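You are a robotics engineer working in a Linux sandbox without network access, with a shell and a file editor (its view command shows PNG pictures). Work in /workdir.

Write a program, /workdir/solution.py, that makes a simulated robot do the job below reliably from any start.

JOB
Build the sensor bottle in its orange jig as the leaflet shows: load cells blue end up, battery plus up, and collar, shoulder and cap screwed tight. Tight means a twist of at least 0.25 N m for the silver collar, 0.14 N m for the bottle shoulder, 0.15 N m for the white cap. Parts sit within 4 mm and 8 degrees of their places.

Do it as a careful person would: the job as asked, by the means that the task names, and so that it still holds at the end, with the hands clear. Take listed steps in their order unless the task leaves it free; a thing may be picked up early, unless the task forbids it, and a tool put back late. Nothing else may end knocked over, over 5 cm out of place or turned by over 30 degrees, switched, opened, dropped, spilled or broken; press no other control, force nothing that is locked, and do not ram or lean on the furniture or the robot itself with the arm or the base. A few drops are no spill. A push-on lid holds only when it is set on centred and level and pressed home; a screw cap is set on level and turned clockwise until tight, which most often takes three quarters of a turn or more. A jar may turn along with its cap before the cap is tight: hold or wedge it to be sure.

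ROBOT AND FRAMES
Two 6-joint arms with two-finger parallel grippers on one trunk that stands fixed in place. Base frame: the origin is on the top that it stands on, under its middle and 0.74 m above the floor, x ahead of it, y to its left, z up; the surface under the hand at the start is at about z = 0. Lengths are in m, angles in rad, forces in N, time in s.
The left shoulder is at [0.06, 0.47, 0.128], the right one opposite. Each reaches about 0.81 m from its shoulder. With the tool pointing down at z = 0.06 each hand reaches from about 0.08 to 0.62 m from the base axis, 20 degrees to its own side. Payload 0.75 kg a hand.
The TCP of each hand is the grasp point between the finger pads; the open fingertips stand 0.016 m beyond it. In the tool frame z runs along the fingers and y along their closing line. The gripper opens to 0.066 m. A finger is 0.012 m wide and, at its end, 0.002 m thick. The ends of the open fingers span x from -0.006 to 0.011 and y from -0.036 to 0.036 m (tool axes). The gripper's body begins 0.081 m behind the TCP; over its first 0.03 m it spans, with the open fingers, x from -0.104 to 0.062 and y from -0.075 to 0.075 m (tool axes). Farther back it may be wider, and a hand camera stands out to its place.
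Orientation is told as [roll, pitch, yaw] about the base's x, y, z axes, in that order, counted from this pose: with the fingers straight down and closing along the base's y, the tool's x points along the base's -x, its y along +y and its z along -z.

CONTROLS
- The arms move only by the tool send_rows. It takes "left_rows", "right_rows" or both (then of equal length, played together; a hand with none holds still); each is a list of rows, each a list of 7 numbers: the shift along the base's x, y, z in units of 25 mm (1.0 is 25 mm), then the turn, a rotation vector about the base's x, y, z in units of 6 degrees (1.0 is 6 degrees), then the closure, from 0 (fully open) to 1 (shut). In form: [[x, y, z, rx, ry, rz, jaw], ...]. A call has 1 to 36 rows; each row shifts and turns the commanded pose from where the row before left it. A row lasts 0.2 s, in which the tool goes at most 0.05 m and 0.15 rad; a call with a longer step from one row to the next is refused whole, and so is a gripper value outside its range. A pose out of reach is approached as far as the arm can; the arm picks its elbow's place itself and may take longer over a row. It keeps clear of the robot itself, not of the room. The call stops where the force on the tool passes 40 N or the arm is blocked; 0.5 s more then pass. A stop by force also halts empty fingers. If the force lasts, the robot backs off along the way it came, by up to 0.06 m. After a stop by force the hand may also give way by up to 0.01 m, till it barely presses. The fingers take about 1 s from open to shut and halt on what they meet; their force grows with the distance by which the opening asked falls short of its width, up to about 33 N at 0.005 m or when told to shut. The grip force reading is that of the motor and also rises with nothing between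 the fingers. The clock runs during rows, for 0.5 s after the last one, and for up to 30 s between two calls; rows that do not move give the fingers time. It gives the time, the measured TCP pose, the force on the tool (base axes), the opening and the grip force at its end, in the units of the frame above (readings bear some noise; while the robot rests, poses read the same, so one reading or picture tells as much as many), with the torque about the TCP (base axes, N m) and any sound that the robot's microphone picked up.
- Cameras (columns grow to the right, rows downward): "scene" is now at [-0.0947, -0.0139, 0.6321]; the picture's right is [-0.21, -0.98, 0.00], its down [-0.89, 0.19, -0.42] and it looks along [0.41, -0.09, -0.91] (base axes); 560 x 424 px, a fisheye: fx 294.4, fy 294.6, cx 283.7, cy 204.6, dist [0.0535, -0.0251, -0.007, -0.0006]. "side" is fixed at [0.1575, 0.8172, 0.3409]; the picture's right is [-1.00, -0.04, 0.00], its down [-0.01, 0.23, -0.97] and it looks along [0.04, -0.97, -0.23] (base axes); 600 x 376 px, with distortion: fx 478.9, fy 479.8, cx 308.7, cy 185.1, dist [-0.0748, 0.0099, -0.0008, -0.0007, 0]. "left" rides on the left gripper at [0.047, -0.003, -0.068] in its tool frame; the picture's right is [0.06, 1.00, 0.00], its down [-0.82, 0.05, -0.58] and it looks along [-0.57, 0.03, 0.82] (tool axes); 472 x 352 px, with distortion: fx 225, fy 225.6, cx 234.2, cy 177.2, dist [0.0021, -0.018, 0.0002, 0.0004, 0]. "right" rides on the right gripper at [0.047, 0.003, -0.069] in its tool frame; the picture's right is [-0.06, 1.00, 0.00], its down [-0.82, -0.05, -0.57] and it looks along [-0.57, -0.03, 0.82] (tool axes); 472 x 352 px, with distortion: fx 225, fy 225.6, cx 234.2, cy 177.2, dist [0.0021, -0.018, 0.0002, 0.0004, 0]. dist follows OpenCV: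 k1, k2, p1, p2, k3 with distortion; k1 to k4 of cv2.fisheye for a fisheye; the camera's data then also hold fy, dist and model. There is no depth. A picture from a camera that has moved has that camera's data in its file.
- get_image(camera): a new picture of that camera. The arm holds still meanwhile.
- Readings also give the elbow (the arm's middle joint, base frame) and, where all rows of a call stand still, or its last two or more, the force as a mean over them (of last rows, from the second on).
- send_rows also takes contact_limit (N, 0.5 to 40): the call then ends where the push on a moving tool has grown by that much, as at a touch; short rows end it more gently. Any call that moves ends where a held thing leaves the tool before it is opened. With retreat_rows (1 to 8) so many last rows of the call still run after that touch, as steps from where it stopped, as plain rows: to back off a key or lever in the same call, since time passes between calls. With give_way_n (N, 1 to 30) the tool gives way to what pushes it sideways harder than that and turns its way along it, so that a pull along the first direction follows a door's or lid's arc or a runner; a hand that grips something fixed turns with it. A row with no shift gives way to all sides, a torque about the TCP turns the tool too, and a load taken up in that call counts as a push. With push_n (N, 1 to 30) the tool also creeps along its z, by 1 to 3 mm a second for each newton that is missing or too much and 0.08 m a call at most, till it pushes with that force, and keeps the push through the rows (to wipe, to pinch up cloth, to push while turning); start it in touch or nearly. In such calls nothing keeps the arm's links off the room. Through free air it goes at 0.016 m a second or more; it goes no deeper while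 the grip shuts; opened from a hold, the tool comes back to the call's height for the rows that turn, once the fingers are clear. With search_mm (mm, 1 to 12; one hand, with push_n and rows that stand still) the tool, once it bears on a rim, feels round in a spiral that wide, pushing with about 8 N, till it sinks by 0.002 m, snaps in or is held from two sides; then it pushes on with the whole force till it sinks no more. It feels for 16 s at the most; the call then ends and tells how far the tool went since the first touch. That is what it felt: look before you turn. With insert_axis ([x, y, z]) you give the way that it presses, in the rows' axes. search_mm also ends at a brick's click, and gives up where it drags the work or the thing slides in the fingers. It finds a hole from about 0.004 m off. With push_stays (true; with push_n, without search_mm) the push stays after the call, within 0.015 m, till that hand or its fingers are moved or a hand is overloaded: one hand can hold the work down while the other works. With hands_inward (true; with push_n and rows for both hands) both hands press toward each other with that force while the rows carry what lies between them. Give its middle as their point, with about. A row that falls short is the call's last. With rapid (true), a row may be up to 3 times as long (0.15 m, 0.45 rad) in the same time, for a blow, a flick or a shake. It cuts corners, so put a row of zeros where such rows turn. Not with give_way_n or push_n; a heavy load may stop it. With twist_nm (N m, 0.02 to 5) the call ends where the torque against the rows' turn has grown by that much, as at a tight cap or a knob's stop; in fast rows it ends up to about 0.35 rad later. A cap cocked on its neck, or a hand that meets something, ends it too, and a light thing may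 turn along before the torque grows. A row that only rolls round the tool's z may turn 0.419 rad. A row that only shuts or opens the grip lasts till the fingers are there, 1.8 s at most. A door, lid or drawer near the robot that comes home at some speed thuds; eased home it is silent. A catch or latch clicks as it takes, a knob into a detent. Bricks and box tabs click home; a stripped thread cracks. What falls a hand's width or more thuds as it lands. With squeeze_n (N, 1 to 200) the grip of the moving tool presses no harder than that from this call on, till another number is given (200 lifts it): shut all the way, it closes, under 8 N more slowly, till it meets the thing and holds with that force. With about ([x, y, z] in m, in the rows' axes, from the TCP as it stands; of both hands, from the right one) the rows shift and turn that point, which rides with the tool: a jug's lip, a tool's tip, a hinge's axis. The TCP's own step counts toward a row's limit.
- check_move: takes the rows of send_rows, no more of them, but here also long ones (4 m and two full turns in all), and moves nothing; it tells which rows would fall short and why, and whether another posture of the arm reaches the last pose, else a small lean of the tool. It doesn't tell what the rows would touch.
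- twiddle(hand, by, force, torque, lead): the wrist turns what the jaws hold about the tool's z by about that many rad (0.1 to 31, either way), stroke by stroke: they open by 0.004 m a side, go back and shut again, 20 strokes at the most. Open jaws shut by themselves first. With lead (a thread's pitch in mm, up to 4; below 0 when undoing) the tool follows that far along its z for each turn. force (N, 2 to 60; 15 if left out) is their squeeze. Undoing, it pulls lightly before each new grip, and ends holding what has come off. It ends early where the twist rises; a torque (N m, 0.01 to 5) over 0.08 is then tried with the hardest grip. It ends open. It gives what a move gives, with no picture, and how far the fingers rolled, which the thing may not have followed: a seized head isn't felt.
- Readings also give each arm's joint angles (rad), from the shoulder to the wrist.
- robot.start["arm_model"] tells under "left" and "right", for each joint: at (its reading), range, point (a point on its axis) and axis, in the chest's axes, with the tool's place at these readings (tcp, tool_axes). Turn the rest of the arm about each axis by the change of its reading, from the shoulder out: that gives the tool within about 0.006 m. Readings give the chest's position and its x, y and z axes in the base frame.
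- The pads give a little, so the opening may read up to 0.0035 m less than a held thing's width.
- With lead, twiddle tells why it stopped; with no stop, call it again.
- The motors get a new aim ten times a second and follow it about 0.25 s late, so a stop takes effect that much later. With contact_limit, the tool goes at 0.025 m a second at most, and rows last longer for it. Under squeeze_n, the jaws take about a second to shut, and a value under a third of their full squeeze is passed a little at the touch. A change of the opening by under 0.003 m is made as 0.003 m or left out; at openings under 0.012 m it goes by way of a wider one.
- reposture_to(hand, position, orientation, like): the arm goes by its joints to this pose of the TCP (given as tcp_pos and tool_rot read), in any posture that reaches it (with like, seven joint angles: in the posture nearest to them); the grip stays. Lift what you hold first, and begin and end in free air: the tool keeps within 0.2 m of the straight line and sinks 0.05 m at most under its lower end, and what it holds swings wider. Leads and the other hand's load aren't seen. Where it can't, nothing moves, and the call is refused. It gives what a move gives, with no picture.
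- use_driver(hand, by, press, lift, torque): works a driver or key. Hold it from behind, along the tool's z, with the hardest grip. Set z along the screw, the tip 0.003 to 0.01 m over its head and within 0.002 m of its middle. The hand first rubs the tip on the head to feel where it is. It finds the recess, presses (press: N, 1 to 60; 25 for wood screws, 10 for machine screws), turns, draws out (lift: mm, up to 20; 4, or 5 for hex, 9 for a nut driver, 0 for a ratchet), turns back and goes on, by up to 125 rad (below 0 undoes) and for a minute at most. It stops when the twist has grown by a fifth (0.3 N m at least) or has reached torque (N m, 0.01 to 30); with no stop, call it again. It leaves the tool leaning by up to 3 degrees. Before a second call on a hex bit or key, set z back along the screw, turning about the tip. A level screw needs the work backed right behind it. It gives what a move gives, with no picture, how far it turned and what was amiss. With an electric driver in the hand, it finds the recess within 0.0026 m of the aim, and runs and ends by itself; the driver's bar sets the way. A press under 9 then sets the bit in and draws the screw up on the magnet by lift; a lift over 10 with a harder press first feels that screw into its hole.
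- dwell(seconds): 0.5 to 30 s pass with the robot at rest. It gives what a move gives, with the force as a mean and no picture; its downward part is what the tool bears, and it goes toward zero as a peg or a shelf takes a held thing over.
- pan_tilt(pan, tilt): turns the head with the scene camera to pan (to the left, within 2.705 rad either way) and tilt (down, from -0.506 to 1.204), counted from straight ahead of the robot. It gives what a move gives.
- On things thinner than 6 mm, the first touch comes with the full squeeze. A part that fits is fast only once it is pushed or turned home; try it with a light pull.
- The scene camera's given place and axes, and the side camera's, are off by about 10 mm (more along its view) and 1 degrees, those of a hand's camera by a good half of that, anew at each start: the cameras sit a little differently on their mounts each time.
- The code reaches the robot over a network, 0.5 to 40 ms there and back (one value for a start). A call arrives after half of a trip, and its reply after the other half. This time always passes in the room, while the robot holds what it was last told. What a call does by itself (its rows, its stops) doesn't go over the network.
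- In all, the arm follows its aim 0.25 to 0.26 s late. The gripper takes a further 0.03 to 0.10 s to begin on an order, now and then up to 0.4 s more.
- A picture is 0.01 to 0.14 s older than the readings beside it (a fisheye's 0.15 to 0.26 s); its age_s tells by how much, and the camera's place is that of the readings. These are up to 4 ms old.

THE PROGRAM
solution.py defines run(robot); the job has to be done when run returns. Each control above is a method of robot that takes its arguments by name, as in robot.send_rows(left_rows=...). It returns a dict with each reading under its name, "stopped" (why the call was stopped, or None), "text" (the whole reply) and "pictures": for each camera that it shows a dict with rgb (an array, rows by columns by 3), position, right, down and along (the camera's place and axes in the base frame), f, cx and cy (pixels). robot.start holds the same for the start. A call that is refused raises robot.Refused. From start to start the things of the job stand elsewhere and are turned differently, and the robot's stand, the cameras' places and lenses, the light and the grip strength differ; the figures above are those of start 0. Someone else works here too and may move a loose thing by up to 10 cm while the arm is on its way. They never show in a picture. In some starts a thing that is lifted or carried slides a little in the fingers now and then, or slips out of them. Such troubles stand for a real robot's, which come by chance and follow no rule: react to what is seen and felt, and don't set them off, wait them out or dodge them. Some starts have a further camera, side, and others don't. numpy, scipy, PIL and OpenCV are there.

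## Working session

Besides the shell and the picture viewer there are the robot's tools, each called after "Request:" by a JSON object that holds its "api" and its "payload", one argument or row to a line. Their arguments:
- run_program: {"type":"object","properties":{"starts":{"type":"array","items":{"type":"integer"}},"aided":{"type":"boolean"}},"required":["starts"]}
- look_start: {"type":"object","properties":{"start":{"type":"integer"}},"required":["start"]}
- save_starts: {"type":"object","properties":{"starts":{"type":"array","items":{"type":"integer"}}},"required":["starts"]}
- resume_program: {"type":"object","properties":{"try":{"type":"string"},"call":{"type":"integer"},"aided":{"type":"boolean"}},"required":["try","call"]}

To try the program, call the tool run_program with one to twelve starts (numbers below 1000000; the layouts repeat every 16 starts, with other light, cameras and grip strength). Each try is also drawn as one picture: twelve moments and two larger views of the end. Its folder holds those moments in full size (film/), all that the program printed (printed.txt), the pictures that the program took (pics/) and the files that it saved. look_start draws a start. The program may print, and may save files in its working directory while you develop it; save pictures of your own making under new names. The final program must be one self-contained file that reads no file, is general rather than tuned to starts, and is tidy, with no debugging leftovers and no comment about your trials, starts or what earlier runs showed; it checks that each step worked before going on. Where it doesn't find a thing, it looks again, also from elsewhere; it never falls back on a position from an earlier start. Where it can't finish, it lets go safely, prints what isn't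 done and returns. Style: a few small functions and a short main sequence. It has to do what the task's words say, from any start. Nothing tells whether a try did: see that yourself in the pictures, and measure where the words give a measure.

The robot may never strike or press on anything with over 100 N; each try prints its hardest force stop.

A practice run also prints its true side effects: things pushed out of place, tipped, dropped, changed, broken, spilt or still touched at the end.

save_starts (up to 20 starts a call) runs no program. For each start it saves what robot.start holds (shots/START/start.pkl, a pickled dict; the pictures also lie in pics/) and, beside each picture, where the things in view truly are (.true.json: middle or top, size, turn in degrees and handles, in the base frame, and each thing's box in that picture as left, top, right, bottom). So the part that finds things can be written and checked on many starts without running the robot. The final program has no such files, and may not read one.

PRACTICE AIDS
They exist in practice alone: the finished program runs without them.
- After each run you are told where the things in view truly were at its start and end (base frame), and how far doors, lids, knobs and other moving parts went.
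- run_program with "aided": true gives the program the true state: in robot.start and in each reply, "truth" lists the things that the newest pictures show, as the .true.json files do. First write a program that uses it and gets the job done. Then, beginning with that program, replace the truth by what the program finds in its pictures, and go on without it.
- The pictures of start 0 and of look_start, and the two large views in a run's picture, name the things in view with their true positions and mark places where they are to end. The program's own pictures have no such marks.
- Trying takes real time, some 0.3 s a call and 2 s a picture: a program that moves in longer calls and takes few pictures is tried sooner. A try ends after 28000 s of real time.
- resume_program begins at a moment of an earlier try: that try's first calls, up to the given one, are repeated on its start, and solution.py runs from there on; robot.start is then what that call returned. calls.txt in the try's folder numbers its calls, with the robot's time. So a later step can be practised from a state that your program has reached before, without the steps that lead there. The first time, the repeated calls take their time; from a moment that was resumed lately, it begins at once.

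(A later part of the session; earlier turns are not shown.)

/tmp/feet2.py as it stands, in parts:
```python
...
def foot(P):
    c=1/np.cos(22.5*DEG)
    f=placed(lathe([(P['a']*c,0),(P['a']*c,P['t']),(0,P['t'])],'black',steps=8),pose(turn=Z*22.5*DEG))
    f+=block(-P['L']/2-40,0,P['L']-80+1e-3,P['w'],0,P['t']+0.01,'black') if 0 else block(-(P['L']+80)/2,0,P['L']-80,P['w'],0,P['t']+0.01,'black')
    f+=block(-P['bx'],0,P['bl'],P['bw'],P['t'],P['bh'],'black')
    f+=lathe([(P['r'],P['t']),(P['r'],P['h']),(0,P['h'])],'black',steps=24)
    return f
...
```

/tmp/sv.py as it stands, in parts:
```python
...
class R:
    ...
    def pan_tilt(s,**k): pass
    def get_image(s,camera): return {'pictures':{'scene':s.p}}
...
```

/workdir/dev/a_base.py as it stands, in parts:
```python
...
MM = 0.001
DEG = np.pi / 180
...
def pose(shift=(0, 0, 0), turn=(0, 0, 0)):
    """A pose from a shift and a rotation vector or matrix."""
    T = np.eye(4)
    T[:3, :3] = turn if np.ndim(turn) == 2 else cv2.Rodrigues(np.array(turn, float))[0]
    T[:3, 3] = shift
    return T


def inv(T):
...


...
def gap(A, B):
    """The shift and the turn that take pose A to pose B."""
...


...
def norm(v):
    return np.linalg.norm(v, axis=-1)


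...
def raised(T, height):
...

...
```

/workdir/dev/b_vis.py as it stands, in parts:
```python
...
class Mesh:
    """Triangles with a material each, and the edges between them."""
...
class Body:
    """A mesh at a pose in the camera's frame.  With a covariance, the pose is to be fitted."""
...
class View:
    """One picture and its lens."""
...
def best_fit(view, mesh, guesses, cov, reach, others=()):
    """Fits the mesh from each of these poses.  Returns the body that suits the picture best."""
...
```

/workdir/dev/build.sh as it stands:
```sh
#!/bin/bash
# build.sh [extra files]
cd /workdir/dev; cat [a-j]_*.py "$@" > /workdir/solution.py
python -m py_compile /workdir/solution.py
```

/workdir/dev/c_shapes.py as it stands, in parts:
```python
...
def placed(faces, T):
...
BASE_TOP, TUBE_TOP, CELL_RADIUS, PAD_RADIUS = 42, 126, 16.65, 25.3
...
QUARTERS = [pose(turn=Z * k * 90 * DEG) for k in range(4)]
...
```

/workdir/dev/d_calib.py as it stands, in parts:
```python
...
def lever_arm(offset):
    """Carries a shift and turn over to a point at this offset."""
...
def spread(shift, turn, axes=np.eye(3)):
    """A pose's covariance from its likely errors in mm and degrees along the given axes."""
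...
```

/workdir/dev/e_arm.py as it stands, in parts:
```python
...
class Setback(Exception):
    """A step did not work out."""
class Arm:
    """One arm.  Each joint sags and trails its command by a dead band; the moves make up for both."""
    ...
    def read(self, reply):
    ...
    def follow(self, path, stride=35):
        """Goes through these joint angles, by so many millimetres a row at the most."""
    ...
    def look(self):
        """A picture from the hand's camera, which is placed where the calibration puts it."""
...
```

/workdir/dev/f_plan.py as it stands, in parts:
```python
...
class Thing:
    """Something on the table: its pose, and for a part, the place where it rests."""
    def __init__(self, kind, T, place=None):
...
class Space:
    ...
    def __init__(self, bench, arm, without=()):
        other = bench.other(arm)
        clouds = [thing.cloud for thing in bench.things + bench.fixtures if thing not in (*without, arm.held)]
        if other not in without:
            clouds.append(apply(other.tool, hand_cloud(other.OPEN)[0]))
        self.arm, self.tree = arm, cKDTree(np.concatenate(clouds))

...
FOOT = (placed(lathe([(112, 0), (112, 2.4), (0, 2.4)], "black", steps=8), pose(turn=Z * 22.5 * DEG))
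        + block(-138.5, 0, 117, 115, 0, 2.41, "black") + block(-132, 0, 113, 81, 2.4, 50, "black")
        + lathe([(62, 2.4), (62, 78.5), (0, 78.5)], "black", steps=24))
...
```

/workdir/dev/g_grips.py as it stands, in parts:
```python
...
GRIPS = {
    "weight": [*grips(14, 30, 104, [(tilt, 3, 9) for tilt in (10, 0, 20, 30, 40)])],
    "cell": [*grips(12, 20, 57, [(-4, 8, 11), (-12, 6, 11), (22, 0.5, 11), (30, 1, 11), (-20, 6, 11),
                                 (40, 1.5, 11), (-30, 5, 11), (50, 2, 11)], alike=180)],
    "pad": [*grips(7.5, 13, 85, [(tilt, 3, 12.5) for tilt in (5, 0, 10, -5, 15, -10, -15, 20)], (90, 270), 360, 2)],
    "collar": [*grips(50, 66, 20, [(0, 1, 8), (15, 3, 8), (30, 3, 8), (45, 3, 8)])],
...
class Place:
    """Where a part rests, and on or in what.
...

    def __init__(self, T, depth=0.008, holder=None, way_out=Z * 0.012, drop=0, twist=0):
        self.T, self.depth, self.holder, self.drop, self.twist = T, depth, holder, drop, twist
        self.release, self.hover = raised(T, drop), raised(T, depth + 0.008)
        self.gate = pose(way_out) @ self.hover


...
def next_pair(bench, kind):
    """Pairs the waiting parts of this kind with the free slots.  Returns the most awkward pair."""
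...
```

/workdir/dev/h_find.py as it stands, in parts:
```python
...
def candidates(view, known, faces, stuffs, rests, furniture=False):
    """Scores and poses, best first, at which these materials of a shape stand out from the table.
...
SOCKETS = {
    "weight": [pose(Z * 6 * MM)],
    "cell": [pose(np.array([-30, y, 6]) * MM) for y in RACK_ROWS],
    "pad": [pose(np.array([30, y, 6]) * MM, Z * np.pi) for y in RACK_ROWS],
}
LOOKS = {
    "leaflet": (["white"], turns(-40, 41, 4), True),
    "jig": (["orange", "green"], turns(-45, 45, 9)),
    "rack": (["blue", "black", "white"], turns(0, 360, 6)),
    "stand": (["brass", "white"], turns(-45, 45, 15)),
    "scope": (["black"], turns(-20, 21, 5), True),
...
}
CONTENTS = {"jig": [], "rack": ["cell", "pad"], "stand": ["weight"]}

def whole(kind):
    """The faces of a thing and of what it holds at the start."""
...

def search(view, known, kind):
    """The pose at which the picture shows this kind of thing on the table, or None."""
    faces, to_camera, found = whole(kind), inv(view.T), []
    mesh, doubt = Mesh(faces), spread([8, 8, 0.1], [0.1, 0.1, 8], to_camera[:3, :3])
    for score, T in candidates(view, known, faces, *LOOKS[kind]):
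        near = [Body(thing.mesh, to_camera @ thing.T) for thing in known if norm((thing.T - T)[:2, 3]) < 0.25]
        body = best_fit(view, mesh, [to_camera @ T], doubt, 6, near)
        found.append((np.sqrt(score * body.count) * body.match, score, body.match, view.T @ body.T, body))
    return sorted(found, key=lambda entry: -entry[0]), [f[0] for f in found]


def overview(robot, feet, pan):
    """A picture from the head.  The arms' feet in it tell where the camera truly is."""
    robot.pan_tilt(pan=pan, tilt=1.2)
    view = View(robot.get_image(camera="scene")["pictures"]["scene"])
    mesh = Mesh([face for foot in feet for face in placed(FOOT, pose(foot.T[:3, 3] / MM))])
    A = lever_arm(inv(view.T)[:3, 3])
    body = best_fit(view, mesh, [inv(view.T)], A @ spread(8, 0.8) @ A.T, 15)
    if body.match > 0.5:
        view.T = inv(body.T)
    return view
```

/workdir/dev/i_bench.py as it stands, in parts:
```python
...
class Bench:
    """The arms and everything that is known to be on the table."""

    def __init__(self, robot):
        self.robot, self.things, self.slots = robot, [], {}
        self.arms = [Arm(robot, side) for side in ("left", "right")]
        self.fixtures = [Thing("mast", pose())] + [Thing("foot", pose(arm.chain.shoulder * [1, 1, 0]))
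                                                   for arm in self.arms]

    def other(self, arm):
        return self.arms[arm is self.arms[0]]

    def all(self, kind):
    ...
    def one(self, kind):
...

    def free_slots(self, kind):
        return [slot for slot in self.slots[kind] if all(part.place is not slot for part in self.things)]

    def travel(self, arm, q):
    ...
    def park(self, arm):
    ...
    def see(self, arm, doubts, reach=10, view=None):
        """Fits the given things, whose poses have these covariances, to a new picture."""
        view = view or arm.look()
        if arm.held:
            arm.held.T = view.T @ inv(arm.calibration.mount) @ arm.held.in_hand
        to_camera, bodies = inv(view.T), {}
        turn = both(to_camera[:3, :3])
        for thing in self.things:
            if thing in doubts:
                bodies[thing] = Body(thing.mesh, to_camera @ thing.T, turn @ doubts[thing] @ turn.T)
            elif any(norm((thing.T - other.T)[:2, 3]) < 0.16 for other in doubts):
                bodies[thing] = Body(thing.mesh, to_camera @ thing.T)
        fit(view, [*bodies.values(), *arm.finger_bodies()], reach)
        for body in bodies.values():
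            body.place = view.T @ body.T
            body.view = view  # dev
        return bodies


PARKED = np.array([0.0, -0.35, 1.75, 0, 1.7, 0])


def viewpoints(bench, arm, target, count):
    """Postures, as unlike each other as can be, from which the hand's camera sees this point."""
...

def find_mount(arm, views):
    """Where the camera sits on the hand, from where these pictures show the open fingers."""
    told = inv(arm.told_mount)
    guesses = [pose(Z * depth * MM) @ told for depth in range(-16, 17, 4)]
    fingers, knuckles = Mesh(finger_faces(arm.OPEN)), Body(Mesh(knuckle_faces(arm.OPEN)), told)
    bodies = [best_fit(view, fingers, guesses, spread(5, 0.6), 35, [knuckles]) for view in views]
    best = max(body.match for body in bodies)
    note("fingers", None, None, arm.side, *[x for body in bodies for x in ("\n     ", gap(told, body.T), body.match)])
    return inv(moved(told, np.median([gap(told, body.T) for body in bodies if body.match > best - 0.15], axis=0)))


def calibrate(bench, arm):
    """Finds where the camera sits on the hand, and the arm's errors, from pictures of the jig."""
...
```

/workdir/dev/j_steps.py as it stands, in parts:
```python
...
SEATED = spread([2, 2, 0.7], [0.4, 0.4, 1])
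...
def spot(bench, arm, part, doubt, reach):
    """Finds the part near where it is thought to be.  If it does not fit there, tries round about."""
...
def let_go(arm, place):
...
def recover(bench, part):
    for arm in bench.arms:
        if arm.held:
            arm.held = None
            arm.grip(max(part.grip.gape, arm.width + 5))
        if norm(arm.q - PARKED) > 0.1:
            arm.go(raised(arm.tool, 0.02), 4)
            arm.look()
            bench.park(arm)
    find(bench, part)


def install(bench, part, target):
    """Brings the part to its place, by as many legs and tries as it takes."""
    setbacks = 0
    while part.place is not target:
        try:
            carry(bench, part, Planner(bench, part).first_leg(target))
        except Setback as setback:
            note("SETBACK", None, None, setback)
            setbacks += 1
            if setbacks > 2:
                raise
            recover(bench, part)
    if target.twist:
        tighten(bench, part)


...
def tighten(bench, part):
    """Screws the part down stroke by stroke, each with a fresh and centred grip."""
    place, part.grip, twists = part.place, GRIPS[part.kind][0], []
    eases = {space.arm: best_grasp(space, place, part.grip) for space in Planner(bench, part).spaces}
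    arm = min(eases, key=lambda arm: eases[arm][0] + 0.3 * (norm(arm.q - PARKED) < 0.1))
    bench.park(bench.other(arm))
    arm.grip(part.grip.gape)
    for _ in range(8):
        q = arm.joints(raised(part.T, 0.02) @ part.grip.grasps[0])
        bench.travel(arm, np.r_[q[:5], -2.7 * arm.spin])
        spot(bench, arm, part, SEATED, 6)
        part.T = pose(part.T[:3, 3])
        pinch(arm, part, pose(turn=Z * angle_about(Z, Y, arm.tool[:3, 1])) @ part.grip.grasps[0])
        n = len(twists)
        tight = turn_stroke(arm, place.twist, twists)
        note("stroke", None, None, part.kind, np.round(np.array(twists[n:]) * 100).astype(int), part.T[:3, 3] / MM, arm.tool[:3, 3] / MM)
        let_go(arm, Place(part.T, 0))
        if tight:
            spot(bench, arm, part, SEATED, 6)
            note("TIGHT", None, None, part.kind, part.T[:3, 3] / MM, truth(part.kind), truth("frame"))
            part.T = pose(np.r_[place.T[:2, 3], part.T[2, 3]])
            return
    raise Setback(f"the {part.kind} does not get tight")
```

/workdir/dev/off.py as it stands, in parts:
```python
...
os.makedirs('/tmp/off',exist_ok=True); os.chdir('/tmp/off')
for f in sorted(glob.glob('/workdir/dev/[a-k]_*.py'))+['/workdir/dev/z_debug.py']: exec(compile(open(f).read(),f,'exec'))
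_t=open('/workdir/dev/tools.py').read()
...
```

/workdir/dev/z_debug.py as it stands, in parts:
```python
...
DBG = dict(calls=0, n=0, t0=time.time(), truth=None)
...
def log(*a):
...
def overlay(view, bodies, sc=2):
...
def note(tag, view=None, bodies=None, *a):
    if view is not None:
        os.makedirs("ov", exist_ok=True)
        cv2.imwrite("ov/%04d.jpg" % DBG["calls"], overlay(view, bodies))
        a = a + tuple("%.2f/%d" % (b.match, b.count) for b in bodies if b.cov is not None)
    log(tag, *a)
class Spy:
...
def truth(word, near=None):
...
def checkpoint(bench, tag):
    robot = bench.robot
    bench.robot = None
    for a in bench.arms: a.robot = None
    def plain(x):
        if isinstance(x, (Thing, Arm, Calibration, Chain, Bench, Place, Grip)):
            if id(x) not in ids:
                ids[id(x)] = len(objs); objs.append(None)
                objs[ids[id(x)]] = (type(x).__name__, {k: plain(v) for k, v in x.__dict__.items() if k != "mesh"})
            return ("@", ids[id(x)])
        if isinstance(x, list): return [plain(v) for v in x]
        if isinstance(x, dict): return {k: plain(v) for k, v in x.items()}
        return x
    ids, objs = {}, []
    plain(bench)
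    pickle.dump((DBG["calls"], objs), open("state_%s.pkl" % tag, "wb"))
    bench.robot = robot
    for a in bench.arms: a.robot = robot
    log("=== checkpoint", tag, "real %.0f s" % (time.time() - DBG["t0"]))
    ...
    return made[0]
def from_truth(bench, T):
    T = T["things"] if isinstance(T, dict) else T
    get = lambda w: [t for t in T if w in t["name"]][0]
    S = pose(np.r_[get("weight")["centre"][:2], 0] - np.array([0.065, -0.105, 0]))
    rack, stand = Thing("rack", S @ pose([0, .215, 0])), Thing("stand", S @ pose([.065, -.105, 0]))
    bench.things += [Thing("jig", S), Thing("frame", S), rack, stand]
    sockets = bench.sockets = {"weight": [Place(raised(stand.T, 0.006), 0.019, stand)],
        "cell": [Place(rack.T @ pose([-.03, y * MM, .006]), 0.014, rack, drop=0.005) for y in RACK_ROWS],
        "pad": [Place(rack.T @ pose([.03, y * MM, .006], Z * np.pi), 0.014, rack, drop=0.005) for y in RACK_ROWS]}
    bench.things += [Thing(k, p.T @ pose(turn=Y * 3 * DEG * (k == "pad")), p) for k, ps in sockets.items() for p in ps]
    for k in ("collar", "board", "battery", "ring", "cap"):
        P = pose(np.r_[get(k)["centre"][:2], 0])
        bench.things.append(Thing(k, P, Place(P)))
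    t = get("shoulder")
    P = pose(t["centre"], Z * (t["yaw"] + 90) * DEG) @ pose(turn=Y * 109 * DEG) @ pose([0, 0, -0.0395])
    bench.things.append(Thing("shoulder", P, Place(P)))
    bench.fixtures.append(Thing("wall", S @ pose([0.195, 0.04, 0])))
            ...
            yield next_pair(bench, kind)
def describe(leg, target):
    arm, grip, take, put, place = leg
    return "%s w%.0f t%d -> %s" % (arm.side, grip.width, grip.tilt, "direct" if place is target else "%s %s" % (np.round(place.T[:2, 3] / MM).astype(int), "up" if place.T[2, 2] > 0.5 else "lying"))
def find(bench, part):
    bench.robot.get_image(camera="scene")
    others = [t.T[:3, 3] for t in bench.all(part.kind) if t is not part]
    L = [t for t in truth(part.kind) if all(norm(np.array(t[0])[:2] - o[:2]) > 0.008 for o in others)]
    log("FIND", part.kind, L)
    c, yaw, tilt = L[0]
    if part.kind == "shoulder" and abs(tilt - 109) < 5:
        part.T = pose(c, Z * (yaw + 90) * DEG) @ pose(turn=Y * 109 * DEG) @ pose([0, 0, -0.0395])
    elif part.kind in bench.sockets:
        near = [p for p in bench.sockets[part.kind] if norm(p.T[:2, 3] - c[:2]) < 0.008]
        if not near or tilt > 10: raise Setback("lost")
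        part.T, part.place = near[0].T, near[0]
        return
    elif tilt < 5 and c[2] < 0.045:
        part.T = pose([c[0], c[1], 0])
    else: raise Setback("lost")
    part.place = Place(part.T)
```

```bash
cd /workdir/dev; python - <<'E'
s=open('h_find.py').read()
a=s.index('def search'); b=s.index('def overview')
s=s[:a]+'''def search(view, known, kind):
    """The pose at which the picture shows this kind of thing on the table, or None."""
    faces, to_camera, best, found = whole(kind), inv(view.T), 0.7, None
    mesh, doubt = Mesh(faces), spread([8, 8, 0.1], [0.1, 0.1, 8], to_camera[:3, :3])
    for score, T in candidates(view, known, faces, *LOOKS[kind]):
        near = [Body(thing.mesh, to_camera @ thing.T) for thing in known if norm((thing.T - T)[:2, 3]) < 0.25]
        body = best_fit(view, mesh, [to_camera @ T], doubt, 6, near)
        worth = np.sqrt(score * body.count) * body.match
        if worth > best and body.match > 0.35:
            best, found = worth, view.T @ body.T
            chosen = body  # dev
    note("search", *((view, [chosen]) if found is not None else (None, None)), kind, best, None if found is None else found[:3, 3] / MM)
    return found


'''
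open('h_find.py','w').write(s.rstrip()+'\n')

s=open('i_bench.py').read()
a=s.index('    def __init__(self, robot):'); b=s.index('    def other(self')
s=s[:a]+'''    def __init__(self, robot):
        self.robot, self.slots = robot, {}
        self.arms = [Arm(robot, side) for side in ("left", "right")]
        self.things = [Thing("foot", pose(arm.chain.shoulder * [1, 1, 0])) for arm in self.arms]
        self.things.append(Thing("mast", pose()))

'''+s[b:]
s=s.replace('''            elif any(norm((thing.T - other.T)[:2, 3]) < 0.16 for other in doubts):''','''            elif thing.kind not in FURNITURE and any(norm((thing.T - other.T)[:2, 3]) < 0.16 for other in doubts):''')
s=s.replace('''PARKED = np.array([0.0, -0.35, 1.75, 0, 1.7, 0])
''','''PARKED = np.array([0.0, -0.35, 1.75, 0, 1.7, 0])
FURNITURE = ("foot", "mast", "leaflet", "scope", "bin")
LOOSE = ("shoulder", "board", "battery", "ring", "collar", "cap")
''')
s=s.replace('''def find_mount''','''def overview(bench, pan):
    """A picture from the head.  The arms' feet in it tell where the camera truly is."""
    bench.robot.pan_tilt(pan=pan, tilt=1.2)
    bench.robot.dwell(seconds=0.5)
    view = View(bench.robot.get_image(camera="scene")["pictures"]["scene"])
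    feet = Mesh([face for foot in bench.all("foot") for face in placed(FOOT, pose(foot.T[:3, 3] / MM))])
    A = lever_arm(inv(view.T)[:3, 3])
    body = best_fit(view, feet, [inv(view.T)], A @ spread(8, 0.8) @ A.T, 15)
    note("overview", view, [body], gap(view.T, inv(body.T)))
    if body.match > 0.5:
        view.T = inv(body.T)
    return view


def look_round(bench, middles=()):
    """Pictures of the table: from the head, and then from the hands round about these points."""
    for arm in bench.arms:
        bench.park(arm)
    for pan in (-0.3, 0.2, -0.8):
        yield overview(bench, pan)
    for arm in bench.arms:
        yield arm.look()
    for middle, arm in product(middles, bench.arms):
        for q in viewpoints(bench, arm, middle, 3):
            bench.travel(arm, q)
            yield arm.look()
        bench.park(arm)


def survey(bench):
    """Finds the jig, the holders with their parts, the furniture and as many loose parts as show."""
    for view in look_round(bench):
        for kind in LOOKS:
            T = None if bench.all(kind) else search(view, bench.things, kind)
            if T is not None:
                bench.add(kind, T)
        missing = [kind for kind in ("leaflet", "jig", "rack", "stand") if not bench.all(kind)]
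        if not missing:
            return
    raise Setback(f"the {missing[0]} is nowhere to be seen")


def find(bench, kind, part=None):
    """Looks for a part on the table till it is seen, and notes where the other loose parts are now."""
    middles = [thing.T[:3, 3] * [1, 1, 0] for thing in [part, bench.one("jig"), bench.one("stand")] if thing]
    others = [thing for thing in bench.things
              if thing is not part and thing.kind in LOOSE and thing.place and not thing.place.holder]
    for view in look_round(bench, middles):
        for other in others if view.fisheye else []:
            T = search(view, [thing for thing in bench.things if thing not in (part, other)], other.kind)
            if T is not None:
                other.T, other.place = T, Place(T)
        T = search(view, [thing for thing in bench.things if thing is not part], kind)
        if T is not None:
            part = part or bench.add(kind, T)
            part.T, part.place = T, Place(T)
            return part
    raise Setback(f"the {kind} is nowhere to be seen")


def find_mount''')
s=s.replace('''    def free_slots''','''    def add(self, kind, T):
        """Notes a thing that has been found, and what it holds."""
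        thing = Thing(kind, T, Place(T))
        self.things += [thing] + [Thing("frame", T)] * (kind == "jig")
        for part in CONTENTS.get(kind, []):
            for socket in SOCKETS[part]:
                place = Place(T @ socket, 0.019 if part == "weight" else 0.014, thing, drop=0.005)
                self.things.append(Thing(part, place.T @ pose(turn=Y * 3 * DEG * (part == "pad")), place))
        return thing

    def free_slots''')
open('i_bench.py','w').write(s)
for f in ('f_plan.py','g_grips.py'):
    s=open(f).read().replace('bench.things + bench.fixtures','bench.things'); open(f,'w').write(s)
s=open('h_find.py').read().replace('CONTENTS = {"jig": [], ','CONTENTS = {'); open('h_find.py','w').write(s)

s=open('j_steps.py').read()
s=s.replace('''    find(bench, part)


def install''','''    if part.place and part.place.holder:
        return
    if part.kind not in LOOKS:
        raise Setback(f"the {part.kind} is lost")
    find(bench, part.kind, part)


def install''')
s=s.replace('''            note("SETBACK", None, None, setback)''','''            note("SETBACK", None, None, setback, truth(part.kind, part.T[:3, 3]))''')
s=s.replace('''        let_go(arm, Place(part.T, 0))
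        if tight:
            spot(bench, arm, part, SEATED, 6)
            note("TIGHT", None, None, part.kind, part.T[:3, 3] / MM, truth(part.kind), truth("frame"))
            part.T = pose(np.r_[place.T[:2, 3], part.T[2, 3]])
            return''','''        turned += arm.spin * (arm.q[5] - start)
        let_go(arm, Place(part.T, 0))
        part.T = raised(place.T, -place.sink * min(turned / place.turns / (2 * np.pi), 1))
        if tight:
            seat = part.T
            spot(bench, arm, part, spread([2, 2, 3], [0.4, 0.4, 1]), 6)
            note("TIGHT", None, None, part.kind, "turns", turned / 2 / np.pi, gap(seat, part.T), truth(part.kind), truth("frame"))
            part.T = seat
            return''')
s=s.replace('''        n = len(twists)
''','''        n, start = len(twists), arm.q[5]
''').replace('''place, part.grip, twists = part.place, GRIPS[part.kind][0], []''','''place, part.grip, twists, turned = part.place, GRIPS[part.kind][0], [], 0''')
open('j_steps.py','w').write(s)
s=open('g_grips.py').read()
s=s.replace('''way_out=Z * 0.012, drop=0, twist=0):
        self.T, self.depth, self.holder, self.drop, self.twist = T, depth, holder, drop, twist
''','''way_out=Z * 0.012, drop=0, thread=(0, 0, 0)):
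        self.T, self.depth, self.holder, self.drop = T, depth, holder, drop
        self.twist, self.turns, self.sink = thread
''')
open('g_grips.py','w').write(s)
E
cat > k_main.py <<'E'


# ---------------------------------------------------------------- the job

def frame_slots(frame):
    """The places for the weight, the load cells and the pads."""
    floor = raised(frame.T, 0.0265)
    slots = {"weight": [Place(floor, 0.0995, frame, drop=0.006)]}
    for kind, radius in (("cell", CELL_RADIUS), ("pad", PAD_RADIUS)):
        slots[kind] = [Place(floor @ turn @ pose(X * radius * MM), 0.0155, frame, (floor @ turn)[:3, 0] * 0.03, 0.005)
                       for turn in QUARTERS]
    return slots


STACK = [
    ("collar", 0.1225, 0.016, "frame", dict(thread=(0.25, 3, 0.005))),
    ("board", 0.1416, 0.005, "collar", {}),
    ("battery", 0.1434, 0.011, "board", {}),
    ("shoulder", 0.1295, 0.0375, "collar", dict(thread=(0.14, 2, 0.006), way_out=Z * 0.004)),
    ("ring", 0.1817, 0.021, "shoulder", {}),
    ("cap", 0.1967, 0.006, "shoulder", dict(thread=(0.15, 2, 0.006))),
]


def build(bench, to_do):
    """Does the leaflet's steps in their order, and strikes each off the list."""
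    frame = bench.one("frame")
    bench.slots = bench.slots or frame_slots(frame)
    for kind in bench.slots:
        while bench.free_slots(kind):
            install(bench, *next_pair(bench, kind))
            checkpoint(bench, kind)  # dev
        to_do.remove(kind)
    for kind, height, depth, holder, extras in STACK:
        if bench.all(kind) and bench.one(kind).place.holder: to_do.remove(kind); continue  # dev
        part = find(bench, kind, *bench.all(kind))
        install(bench, part, Place(raised(frame.T, height), depth, bench.one(holder), **extras))
        to_do.remove(kind)
        checkpoint(bench, kind)  # dev


def run(robot):
    robot = Spy(robot)  # dev
    bench, to_do = Bench(robot), ["weight", "cell", "pad", *(step[0] for step in STACK)]
    try:
        for arm in bench.arms:
            arm.follow([np.r_[arm.q[0], PARKED[1:]], PARKED])
        survey(bench)
        for arm in bench.arms:
            calibrate(bench, arm)
        checkpoint(bench, "calibrated")  # dev
        build(bench, to_do)
    except (Setback, robot.Refused) as setback:
        log("GAVE UP", setback)  # dev
        print(f"Stopped, as {setback}.  Not done: {', '.join(to_do)}.")
    for arm in bench.arms:
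        bench.park(arm)
E
python - <<'E'
s=open('/workdir/dev/z_debug.py').read()
s=s[:s.index('def from_truth')]+s[s.index('def describe'):s.index('def find(')]
s=s.replace('open("state_%s.pkl" % tag, "wb")','open("state_%d.pkl" % DBG["calls"], "wb")').replace('cv2.imwrite("ov/%04d.jpg" % DBG["calls"], overlay(view, bodies))','cv2.imwrite("ov/%04d%s.jpg" % (DBG["calls"], a[0] if tag == "search" else ""), overlay(view, bodies))')
open('/workdir/dev/z_debug.py','w').write(s)
E
sed -i 's/\[a-j\]_/[a-k]_/' build.sh; ./build.sh z_debug.py; cat plan_all.py
```

```text
exec(open('/workdir/dev/off.py').read())
import itertools
def note(tag,v,b,*a): print('  ',*[fmt(x) for x in a],end='',flush=True)
for n in map(int,sys.argv[2:]):
    bench=Bench(Fake(n)); T=json.load(open(glob.glob(f'/workdir/shots/{n}/pics/*scene.true.json')[0]))
    from_truth(bench,T); print('\nLAYOUT',n,end='')
    for part,target in itertools.chain(low_steps(bench),top_steps(bench)):
        t0=time.time()
        if sys.argv[1]=='all' or part.kind in sys.argv[1]:
            print()
            try:
                while part.place is not target:
                    place=Planner(bench,part).first_leg(target).place; part.place,part.T=place,place.T
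            except Setback as e: print('  FAIL',e,end='')
            print('  %.0fs'%(time.time()-t0),end='')
        part.place,part.T=target,target.T
```

```bash
cd /workdir/dev; cat > t7.py <<'E'

def run(robot):
    robot = Spy(robot)
    bench = Bench(robot)
    for arm in bench.arms:
        arm.follow([np.r_[arm.q[0], PARKED[1:]], PARKED])
    robot.pan_tilt(pan=-0.3, tilt=1.2)
    r = robot.get_image(camera="scene")
    pickle.dump((robot.start, [None, (r["pictures"]["scene"], r.get("truth"))]), open("survey.pkl", "wb"))
    survey(bench)
E
./build.sh z_debug.py t7.py
```

```text
(no output)
```

Request:
{"api": "run_program", "payload": {
  "starts": [16,20,21,24,25,27,28,29],
  "aided": true
}}

```text
start 16: the program ran to its end; ended at 13 s after 7 calls; force stops 0; side effects: none; picture: runs/040_start16/film.png
truly, at the start (base frame, m): load cell middle [0.225, 0.277, 0.038], turned 0.0 degrees; black grip pad middle [0.281, 0.277, 0.051], turned 180.0 degrees; load cell middle [0.225, 0.222, 0.038], turned 0.0 degrees; black grip pad middle [0.281, 0.222, 0.051], turned 180.0 degrees; load cell middle [0.225, 0.167, 0.038], turned 0.0 degrees; black grip pad middle [0.281, 0.167, 0.051], turned 180.0 degrees; load cell middle [0.225, 0.112, 0.038], turned 0.0 degrees; black grip pad middle [0.281, 0.112, 0.051], turned 180.0 degrees; brass weight middle [0.32, -0.125, 0.062], turned -90.0 degrees; purple sensor board middle [0.304, -0.31, 0.007], turned -175.0 degrees; yellow battery middle [0.205, -0.256, 0.011], turned 74.0 degrees; teal light ring middle [0.118, -0.112, 0.005], turned 55.0 degrees; silver collar middle [0.147, 0.007, 0.015], turned 7.0 degrees; bottle shoulder middle [0.362, -0.014, 0.025], turned 66.0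 degrees; white cap middle [0.192, -0.125, 0.009], turned -129.0 degrees; bottle frame middle [0.255, -0.02, 0.066], turned -90.0 degrees
truly, at the end (base frame, m): load cell middle [0.225, 0.277, 0.038], turned 0.0 degrees; black grip pad middle [0.281, 0.277, 0.051], turned 180.0 degrees; load cell middle [0.225, 0.222, 0.038], turned 0.0 degrees; black grip pad middle [0.281, 0.222, 0.051], turned 180.0 degrees; load cell middle [0.225, 0.167, 0.038], turned 0.0 degrees; black grip pad middle [0.281, 0.167, 0.051], turned 180.0 degrees; load cell middle [0.225, 0.112, 0.038], turned 0.0 degrees; black grip pad middle [0.281, 0.112, 0.051], turned 180.0 degrees; brass weight middle [0.32, -0.125, 0.062], turned -90.0 degrees; purple sensor board middle [0.304, -0.31, 0.007], turned -175.0 degrees; yellow battery middle [0.205, -0.256, 0.011], turned 74.0 degrees; teal light ring middle [0.118, -0.112, 0.005], turned 55.0 degrees; silver collar middle [0.147, 0.007, 0.015], turned 7.0 degrees; bottle shoulder middle [0.362, -0.014, 0.025], turned 66.0 degrees; white cap middle [0.192, -0.125, 0.009], turned -129.0 degrees; oscilloscope scale knob middle [0.509, -0.545, 0.115], turned to 0.0 degrees (shut 0.0, open 270.0)
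truly, parts that move: oscilloscope scale knob turns from 0 (shut) to 270 (open) degrees: 0 at the start, 0 to 0 on the way, 0 at the end

start 20: the program ran to its end; ended at 13 s after 7 calls; force stops 0; side effects: none; picture: runs/040_start20/film.png
truly, at the start (base frame, m): load cell middle [0.275, 0.227, 0.038], turned 0.0 degrees; black grip pad middle [0.331, 0.227, 0.051], turned 180.0 degrees; load cell middle [0.275, 0.172, 0.038], turned 0.0 degrees; black grip pad middle [0.331, 0.172, 0.051], turned 180.0 degrees; load cell middle [0.275, 0.117, 0.038], turned 0.0 degrees; black grip pad middle [0.331, 0.117, 0.051], turned 180.0 degrees; load cell middle [0.275, 0.062, 0.038], turned 0.0 degrees; black grip pad middle [0.331, 0.062, 0.051], turned 180.0 degrees; brass weight middle [0.37, -0.175, 0.062], turned -90.0 degrees; purple sensor board middle [0.109, -0.338, 0.007], turned 53.0 degrees; yellow battery middle [0.117, -0.083, 0.011], turned -64.0 degrees; teal light ring middle [0.426, -0.006, 0.005], turned 146.0 degrees; silver collar middle [0.191, -0.06, 0.015], turned 159.0 degrees; bottle shoulder middle [0.255, -0.333, 0.025], turned -92.0 degrees; white cap middle [0.162, -0.141, 0.009], turned -161.0 degrees; bottle frame middle [0.305, -0.07, 0.066], turned -90.0 degrees
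truly, at the end (base frame, m): load cell middle [0.275, 0.227, 0.038], turned 0.0 degrees; black grip pad middle [0.331, 0.227, 0.051], turned 180.0 degrees; load cell middle [0.275, 0.172, 0.038], turned 0.0 degrees; black grip pad middle [0.331, 0.172, 0.051], turned 180.0 degrees; load cell middle [0.275, 0.117, 0.038], turned 0.0 degrees; black grip pad middle [0.331, 0.117, 0.051], turned 180.0 degrees; load cell middle [0.275, 0.062, 0.038], turned 0.0 degrees; black grip pad middle [0.331, 0.062, 0.051], turned 180.0 degrees; brass weight middle [0.37, -0.175, 0.062], turned -90.0 degrees; purple sensor board middle [0.109, -0.338, 0.007], turned 53.0 degrees; yellow battery middle [0.117, -0.083, 0.011], turned -64.0 degrees; teal light ring middle [0.426, -0.006, 0.005], turned 146.0 degrees; silver collar middle [0.191, -0.06, 0.015], turned 159.0 degrees; bottle shoulder middle [0.255, -0.333, 0.025], turned -92.0 degrees; white cap middle [0.162, -0.141, 0.009], turned -161.0 degrees; oscilloscope scale knob middle [0.559, -0.595, 0.115], turned to 0.0 degrees (shut 0.0, open 270.0)
truly, parts that move: oscilloscope scale knob turns from 0 (shut) to 270 (open) degrees: 0 at the start, 0 to 0 on the way, 0 at the end

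start 21: the program ran to its end; ended at 13 s after 7 calls; force stops 0; side effects: none; picture: runs/040_start21/film.png
truly, at the start (base frame, m): load cell middle [0.225, 0.228, 0.038], turned 0.0 degrees; black grip pad middle [0.281, 0.228, 0.051], turned 180.0 degrees; load cell middle [0.225, 0.173, 0.038], turned 0.0 degrees; black grip pad middle [0.281, 0.172, 0.051], turned 180.0 degrees; load cell middle [0.225, 0.118, 0.038], turned 0.0 degrees; black grip pad middle [0.281, 0.118, 0.051], turned 180.0 degrees; load cell middle [0.225, 0.063, 0.038], turned 0.0 degrees; black grip pad middle [0.281, 0.063, 0.051], turned 180.0 degrees; brass weight middle [0.32, -0.175, 0.062], turned -90.0 degrees; purple sensor board middle [0.137, -0.079, 0.007], turned -81.0 degrees; yellow battery middle [0.273, -0.333, 0.011], turned -31.0 degrees; teal light ring middle [0.181, -0.358, 0.005], turned -13.0 degrees; silver collar middle [0.381, 0.089, 0.015], turned -173.0 degrees; bottle shoulder middle [0.233, -0.234, 0.025], turned -112.0 degrees; white cap middle [0.148, -0.213, 0.009], turned 43.0 degrees; bottle frame middle [0.255, -0.07, 0.066], turned -90.0 degrees
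truly, at the end (base frame, m): load cell middle [0.225, 0.228, 0.038], turned 0.0 degrees; black grip pad middle [0.281, 0.228, 0.051], turned 180.0 degrees; load cell middle [0.225, 0.173, 0.038], turned 0.0 degrees; black grip pad middle [0.281, 0.172, 0.051], turned 180.0 degrees; load cell middle [0.225, 0.118, 0.038], turned 0.0 degrees; black grip pad middle [0.281, 0.118, 0.051], turned 180.0 degrees; load cell middle [0.225, 0.063, 0.038], turned 0.0 degrees; black grip pad middle [0.281, 0.063, 0.051], turned 180.0 degrees; brass weight middle [0.32, -0.175, 0.062], turned -90.0 degrees; purple sensor board middle [0.137, -0.079, 0.007], turned -81.0 degrees; yellow battery middle [0.273, -0.333, 0.011], turned -31.0 degrees; teal light ring middle [0.181, -0.358, 0.005], turned -13.0 degrees; silver collar middle [0.381, 0.089, 0.015], turned -173.0 degrees; bottle shoulder middle [0.233, -0.234, 0.025], turned -112.0 degrees; white cap middle [0.148, -0.213, 0.009], turned 43.0 degrees; oscilloscope scale knob middle [0.509, -0.595, 0.115], turned to 0.0 degrees (shut 0.0, open 270.0)
truly, parts that move: oscilloscope scale knob turns from 0 (shut) to 270 (open) degrees: 0 at the start, 0 to 0 on the way, 0 at the end

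start 24: the program ran to its end; ended at 13 s after 7 calls; force stops 0; side effects: none; picture: runs/040_start24/film.png
truly, at the start (base frame, m): load cell middle [0.275, 0.227, 0.038], turned 0.0 degrees; black grip pad middle [0.331, 0.227, 0.051], turned 180.0 degrees; load cell middle [0.275, 0.172, 0.038], turned 0.0 degrees; black grip pad middle [0.331, 0.172, 0.051], turned 180.0 degrees; load cell middle [0.275, 0.117, 0.038], turned 0.0 degrees; black grip pad middle [0.331, 0.117, 0.051], turned 180.0 degrees; load cell middle [0.275, 0.062, 0.038], turned 0.0 degrees; black grip pad middle [0.331, 0.062, 0.051], turned 180.0 degrees; brass weight middle [0.37, -0.175, 0.062], turned -90.0 degrees; purple sensor board middle [0.459, -0.254, 0.007], turned -36.0 degrees; yellow battery middle [0.153, -0.043, 0.011], turned 17.0 degrees; teal light ring middle [0.458, -0.331, 0.005], turned 71.0 degrees; silver collar middle [0.175, 0.032, 0.015], turned 97.0 degrees; bottle shoulder middle [0.406, -0.055, 0.025], turned -163.0 degrees; white cap middle [0.258, -0.284, 0.009], turned -164.0 degrees; bottle frame middle [0.305, -0.07, 0.066], turned -90.0 degrees
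truly, at the end (base frame, m): load cell middle [0.275, 0.227, 0.038], turned 0.0 degrees; black grip pad middle [0.331, 0.227, 0.051], turned 180.0 degrees; load cell middle [0.275, 0.172, 0.038], turned 0.0 degrees; black grip pad middle [0.331, 0.172, 0.051], turned 180.0 degrees; load cell middle [0.275, 0.117, 0.038], turned 0.0 degrees; black grip pad middle [0.331, 0.117, 0.051], turned 180.0 degrees; load cell middle [0.275, 0.062, 0.038], turned 0.0 degrees; black grip pad middle [0.331, 0.062, 0.051], turned 180.0 degrees; brass weight middle [0.37, -0.175, 0.062], turned -90.0 degrees; purple sensor board middle [0.459, -0.254, 0.007], turned -36.0 degrees; yellow battery middle [0.153, -0.043, 0.011], turned 17.0 degrees; teal light ring middle [0.458, -0.331, 0.005], turned 71.0 degrees; silver collar middle [0.175, 0.032, 0.015], turned 97.0 degrees; bottle shoulder middle [0.406, -0.055, 0.025], turned -163.0 degrees; white cap middle [0.258, -0.284, 0.009], turned -164.0 degrees; oscilloscope scale knob middle [0.559, -0.595, 0.115], turned to 0.0 degrees (shut 0.0, open 270.0)
truly, parts that move: oscilloscope scale knob turns from 0 (shut) to 270 (open) degrees: 0 at the start, 0 to 0 on the way, 0 at the end

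start 25: the program ran to its end; ended at 12 s after 7 calls; force stops 0; side effects: none; picture: runs/040_start25/film.png
truly, at the start (base frame, m): load cell middle [0.175, 0.277, 0.038], turned 0.0 degrees; black grip pad middle [0.231, 0.277, 0.051], turned 180.0 degrees; load cell middle [0.175, 0.222, 0.038], turned 0.0 degrees; black grip pad middle [0.231, 0.222, 0.051], turned 180.0 degrees; load cell middle [0.175, 0.167, 0.038], turned 0.0 degrees; black grip pad middle [0.231, 0.167, 0.051], turned 180.0 degrees; load cell middle [0.175, 0.112, 0.038], turned 0.0 degrees; black grip pad middle [0.231, 0.112, 0.051], turned 180.0 degrees; brass weight middle [0.27, -0.125, 0.062], turned -90.0 degrees; purple sensor board middle [0.195, -0.3, 0.007], turned 27.0 degrees; yellow battery middle [0.319, -0.228, 0.011], turned -30.0 degrees; teal light ring middle [0.397, -0.22, 0.005], turned -94.0 degrees; silver collar middle [0.101, -0.257, 0.015], turned 41.0 degrees; bottle shoulder middle [0.082, -0.089, 0.025], turned 86.0 degrees; white cap middle [0.332, -0.064, 0.009], turned -165.0 degrees; bottle leaflet middle [0.5, 0.059, 0.133], turned -93.0 degrees
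truly, at the end (base frame, m): load cell middle [0.175, 0.277, 0.038], turned 0.0 degrees; black grip pad middle [0.231, 0.277, 0.051], turned 180.0 degrees; load cell middle [0.175, 0.222, 0.038], turned 0.0 degrees; black grip pad middle [0.231, 0.222, 0.051], turned 180.0 degrees; load cell middle [0.175, 0.167, 0.038], turned 0.0 degrees; black grip pad middle [0.231, 0.167, 0.051], turned 180.0 degrees; load cell middle [0.175, 0.112, 0.038], turned 0.0 degrees; black grip pad middle [0.231, 0.112, 0.051], turned 180.0 degrees; brass weight middle [0.27, -0.125, 0.062], turned -90.0 degrees; purple sensor board middle [0.195, -0.3, 0.007], turned 27.0 degrees; yellow battery middle [0.319, -0.228, 0.011], turned -30.0 degrees; teal light ring middle [0.397, -0.22, 0.005], turned -94.0 degrees; silver collar middle [0.101, -0.257, 0.015], turned 41.0 degrees; bottle shoulder middle [0.082, -0.089, 0.025], turned 86.0 degrees; white cap middle [0.332, -0.064, 0.009], turned -165.0 degrees; oscilloscope scale knob middle [0.459, -0.545, 0.115], turned to 0.0 degrees (shut 0.0, open 270.0)
truly, parts that move: oscilloscope scale knob turns from 0 (shut) to 270 (open) degrees: 0 at the start, 0 to 0 on the way, 0 at the end

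start 27: the program ran to its end; ended at 12 s after 7 calls; force stops 0; side effects: none; picture: runs/040_start27/film.png
truly, at the start (base frame, m): load cell middle [0.225, 0.277, 0.038], turned 0.0 degrees; black grip pad middle [0.281, 0.277, 0.051], turned 180.0 degrees; load cell middle [0.225, 0.222, 0.038], turned 0.0 degrees; black grip pad middle [0.281, 0.222, 0.051], turned 180.0 degrees; load cell middle [0.225, 0.167, 0.038], turned 0.0 degrees; black grip pad middle [0.281, 0.167, 0.051], turned 180.0 degrees; load cell middle [0.225, 0.112, 0.038], turned 0.0 degrees; black grip pad middle [0.281, 0.112, 0.051], turned 180.0 degrees; brass weight middle [0.32, -0.125, 0.062], turned -90.0 degrees; purple sensor board middle [0.329, -0.352, 0.007], turned -30.0 degrees; yellow battery middle [0.419, -0.192, 0.011], turned -85.0 degrees; teal light ring middle [0.308, -0.27, 0.005], turned 10.0 degrees; silver collar middle [0.389, -0.056, 0.015], turned -80.0 degrees; bottle shoulder middle [0.154, -0.055, 0.025], turned 12.0 degrees; white cap middle [0.233, -0.416, 0.009], turned -82.0 degrees; bottle frame middle [0.255, -0.02, 0.066], turned -90.0 degrees
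truly, at the end (base frame, m): load cell middle [0.225, 0.277, 0.038], turned 0.0 degrees; black grip pad middle [0.281, 0.277, 0.051], turned 180.0 degrees; load cell middle [0.225, 0.222, 0.038], turned 0.0 degrees; black grip pad middle [0.281, 0.222, 0.051], turned 180.0 degrees; load cell middle [0.225, 0.167, 0.038], turned 0.0 degrees; black grip pad middle [0.281, 0.167, 0.051], turned 180.0 degrees; load cell middle [0.225, 0.112, 0.038], turned 0.0 degrees; black grip pad middle [0.281, 0.112, 0.051], turned 180.0 degrees; brass weight middle [0.32, -0.125, 0.062], turned -90.0 degrees; purple sensor board middle [0.329, -0.352, 0.007], turned -30.0 degrees; yellow battery middle [0.419, -0.192, 0.011], turned -85.0 degrees; teal light ring middle [0.308, -0.27, 0.005], turned 10.0 degrees; silver collar middle [0.389, -0.056, 0.015], turned -80.0 degrees; bottle shoulder middle [0.154, -0.055, 0.025], turned 12.0 degrees; white cap middle [0.233, -0.416, 0.009], turned -82.0 degrees; oscilloscope scale knob middle [0.509, -0.545, 0.115], turned to 0.0 degrees (shut 0.0, open 270.0)
truly, parts that move: oscilloscope scale knob turns from 0 (shut) to 270 (open) degrees: 0 at the start, 0 to 0 on the way, 0 at the end

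start 28: the program ran to its end; ended at 7 s after 7 calls; force stops 0; side effects: none; picture: runs/040_start28/film.png
truly, at the start (base frame, m): load cell middle [0.225, 0.328, 0.038], turned 0.0 degrees; black grip pad middle [0.281, 0.327, 0.051], turned 180.0 degrees; load cell middle [0.225, 0.273, 0.038], turned 0.0 degrees; black grip pad middle [0.281, 0.272, 0.051], turned 180.0 degrees; load cell middle [0.225, 0.218, 0.038], turned 0.0 degrees; black grip pad middle [0.281, 0.217, 0.051], turned 180.0 degrees; load cell middle [0.225, 0.163, 0.038], turned 0.0 degrees; black grip pad middle [0.281, 0.162, 0.051], turned 180.0 degrees; brass weight middle [0.32, -0.075, 0.062], turned -90.0 degrees; purple sensor board middle [0.291, -0.162, 0.007], turned -94.0 degrees; yellow battery middle [0.202, -0.102, 0.011], turned -147.0 degrees; teal light ring middle [0.24, -0.33, 0.005], turned 12.0 degrees; silver collar middle [0.113, 0.148, 0.015], turned 52.0 degrees; bottle shoulder middle [0.097, -0.017, 0.025], turned 130.0 degrees; white cap middle [0.15, -0.156, 0.009], turned -171.0 degrees; oscilloscope scale knob middle [0.509, -0.495, 0.115], turned to 0.0 degrees (shut 0.0, open 270.0)
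truly, at the end (base frame, m): load cell middle [0.225, 0.328, 0.038], turned 0.0 degrees; black grip pad middle [0.281, 0.327, 0.051], turned 180.0 degrees; load cell middle [0.225, 0.273, 0.038], turned 0.0 degrees; black grip pad middle [0.281, 0.272, 0.051], turned 180.0 degrees; load cell middle [0.225, 0.218, 0.038], turned 0.0 degrees; black grip pad middle [0.281, 0.217, 0.051], turned 180.0 degrees; load cell middle [0.225, 0.163, 0.038], turned 0.0 degrees; black grip pad middle [0.281, 0.162, 0.051], turned 180.0 degrees; brass weight middle [0.32, -0.075, 0.062], turned -90.0 degrees; purple sensor board middle [0.291, -0.162, 0.007], turned -94.0 degrees; yellow battery middle [0.202, -0.102, 0.011], turned -147.0 degrees; teal light ring middle [0.24, -0.33, 0.005], turned 12.0 degrees; silver collar middle [0.113, 0.148, 0.015], turned 52.0 degrees; bottle shoulder middle [0.097, -0.017, 0.025], turned 130.0 degrees; white cap middle [0.15, -0.156, 0.009], turned -171.0 degrees; oscilloscope scale knob middle [0.509, -0.495, 0.115], turned to 0.0 degrees (shut 0.0, open 270.0)
truly, parts that move: oscilloscope scale knob turns from 0 (shut) to 270 (open) degrees: 0 at the start, 0 to 0 on the way, 0 at the end

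start 29: the program ran to its end; ended at 12 s after 7 calls; force stops 0; side effects: none; picture: runs/040_start29/film.png
truly, at the start (base frame, m): load cell middle [0.225, 0.277, 0.038], turned 0.0 degrees; black grip pad middle [0.281, 0.277, 0.051], turned 180.0 degrees; load cell middle [0.225, 0.222, 0.038], turned 0.0 degrees; black grip pad middle [0.281, 0.222, 0.051], turned 180.0 degrees; load cell middle [0.225, 0.167, 0.038], turned 0.0 degrees; black grip pad middle [0.281, 0.167, 0.051], turned 180.0 degrees; load cell middle [0.225, 0.112, 0.038], turned 0.0 degrees; black grip pad middle [0.281, 0.112, 0.051], turned 180.0 degrees; brass weight middle [0.32, -0.125, 0.062], turned -90.0 degrees; purple sensor board middle [0.438, -0.371, 0.007], turned -126.0 degrees; yellow battery middle [0.16, 0.022, 0.011], turned -5.0 degrees; teal light ring middle [0.37, -0.064, 0.005], turned 116.0 degrees; silver collar middle [0.377, 0.038, 0.015], turned -53.0 degrees; bottle shoulder middle [0.17, -0.107, 0.025], turned 25.0 degrees; white cap middle [0.257, -0.143, 0.009], turned -19.0 degrees; bottle frame middle [0.255, -0.02, 0.066], turned -90.0 degrees
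truly, at the end (base frame, m): load cell middle [0.225, 0.277, 0.038], turned 0.0 degrees; black grip pad middle [0.281, 0.277, 0.051], turned 180.0 degrees; load cell middle [0.225, 0.222, 0.038], turned 0.0 degrees; black grip pad middle [0.281, 0.222, 0.051], turned 180.0 degrees; load cell middle [0.225, 0.167, 0.038], turned 0.0 degrees; black grip pad middle [0.281, 0.167, 0.051], turned 180.0 degrees; load cell middle [0.225, 0.112, 0.038], turned 0.0 degrees; black grip pad middle [0.281, 0.112, 0.051], turned 180.0 degrees; brass weight middle [0.32, -0.125, 0.062], turned -90.0 degrees; purple sensor board middle [0.438, -0.371, 0.007], turned -126.0 degrees; yellow battery middle [0.16, 0.022, 0.011], turned -5.0 degrees; teal light ring middle [0.37, -0.064, 0.005], turned 116.0 degrees; silver collar middle [0.377, 0.038, 0.015], turned -53.0 degrees; bottle shoulder middle [0.17, -0.107, 0.025], turned 25.0 degrees; white cap middle [0.257, -0.143, 0.009], turned -19.0 degrees; oscilloscope scale knob middle [0.509, -0.545, 0.115], turned to 0.0 degrees (shut 0.0, open 270.0)
truly, parts that move: oscilloscope scale knob turns from 0 (shut) to 270 (open) degrees: 0 at the start, 0 to 0 on the way, 0 at the end
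```

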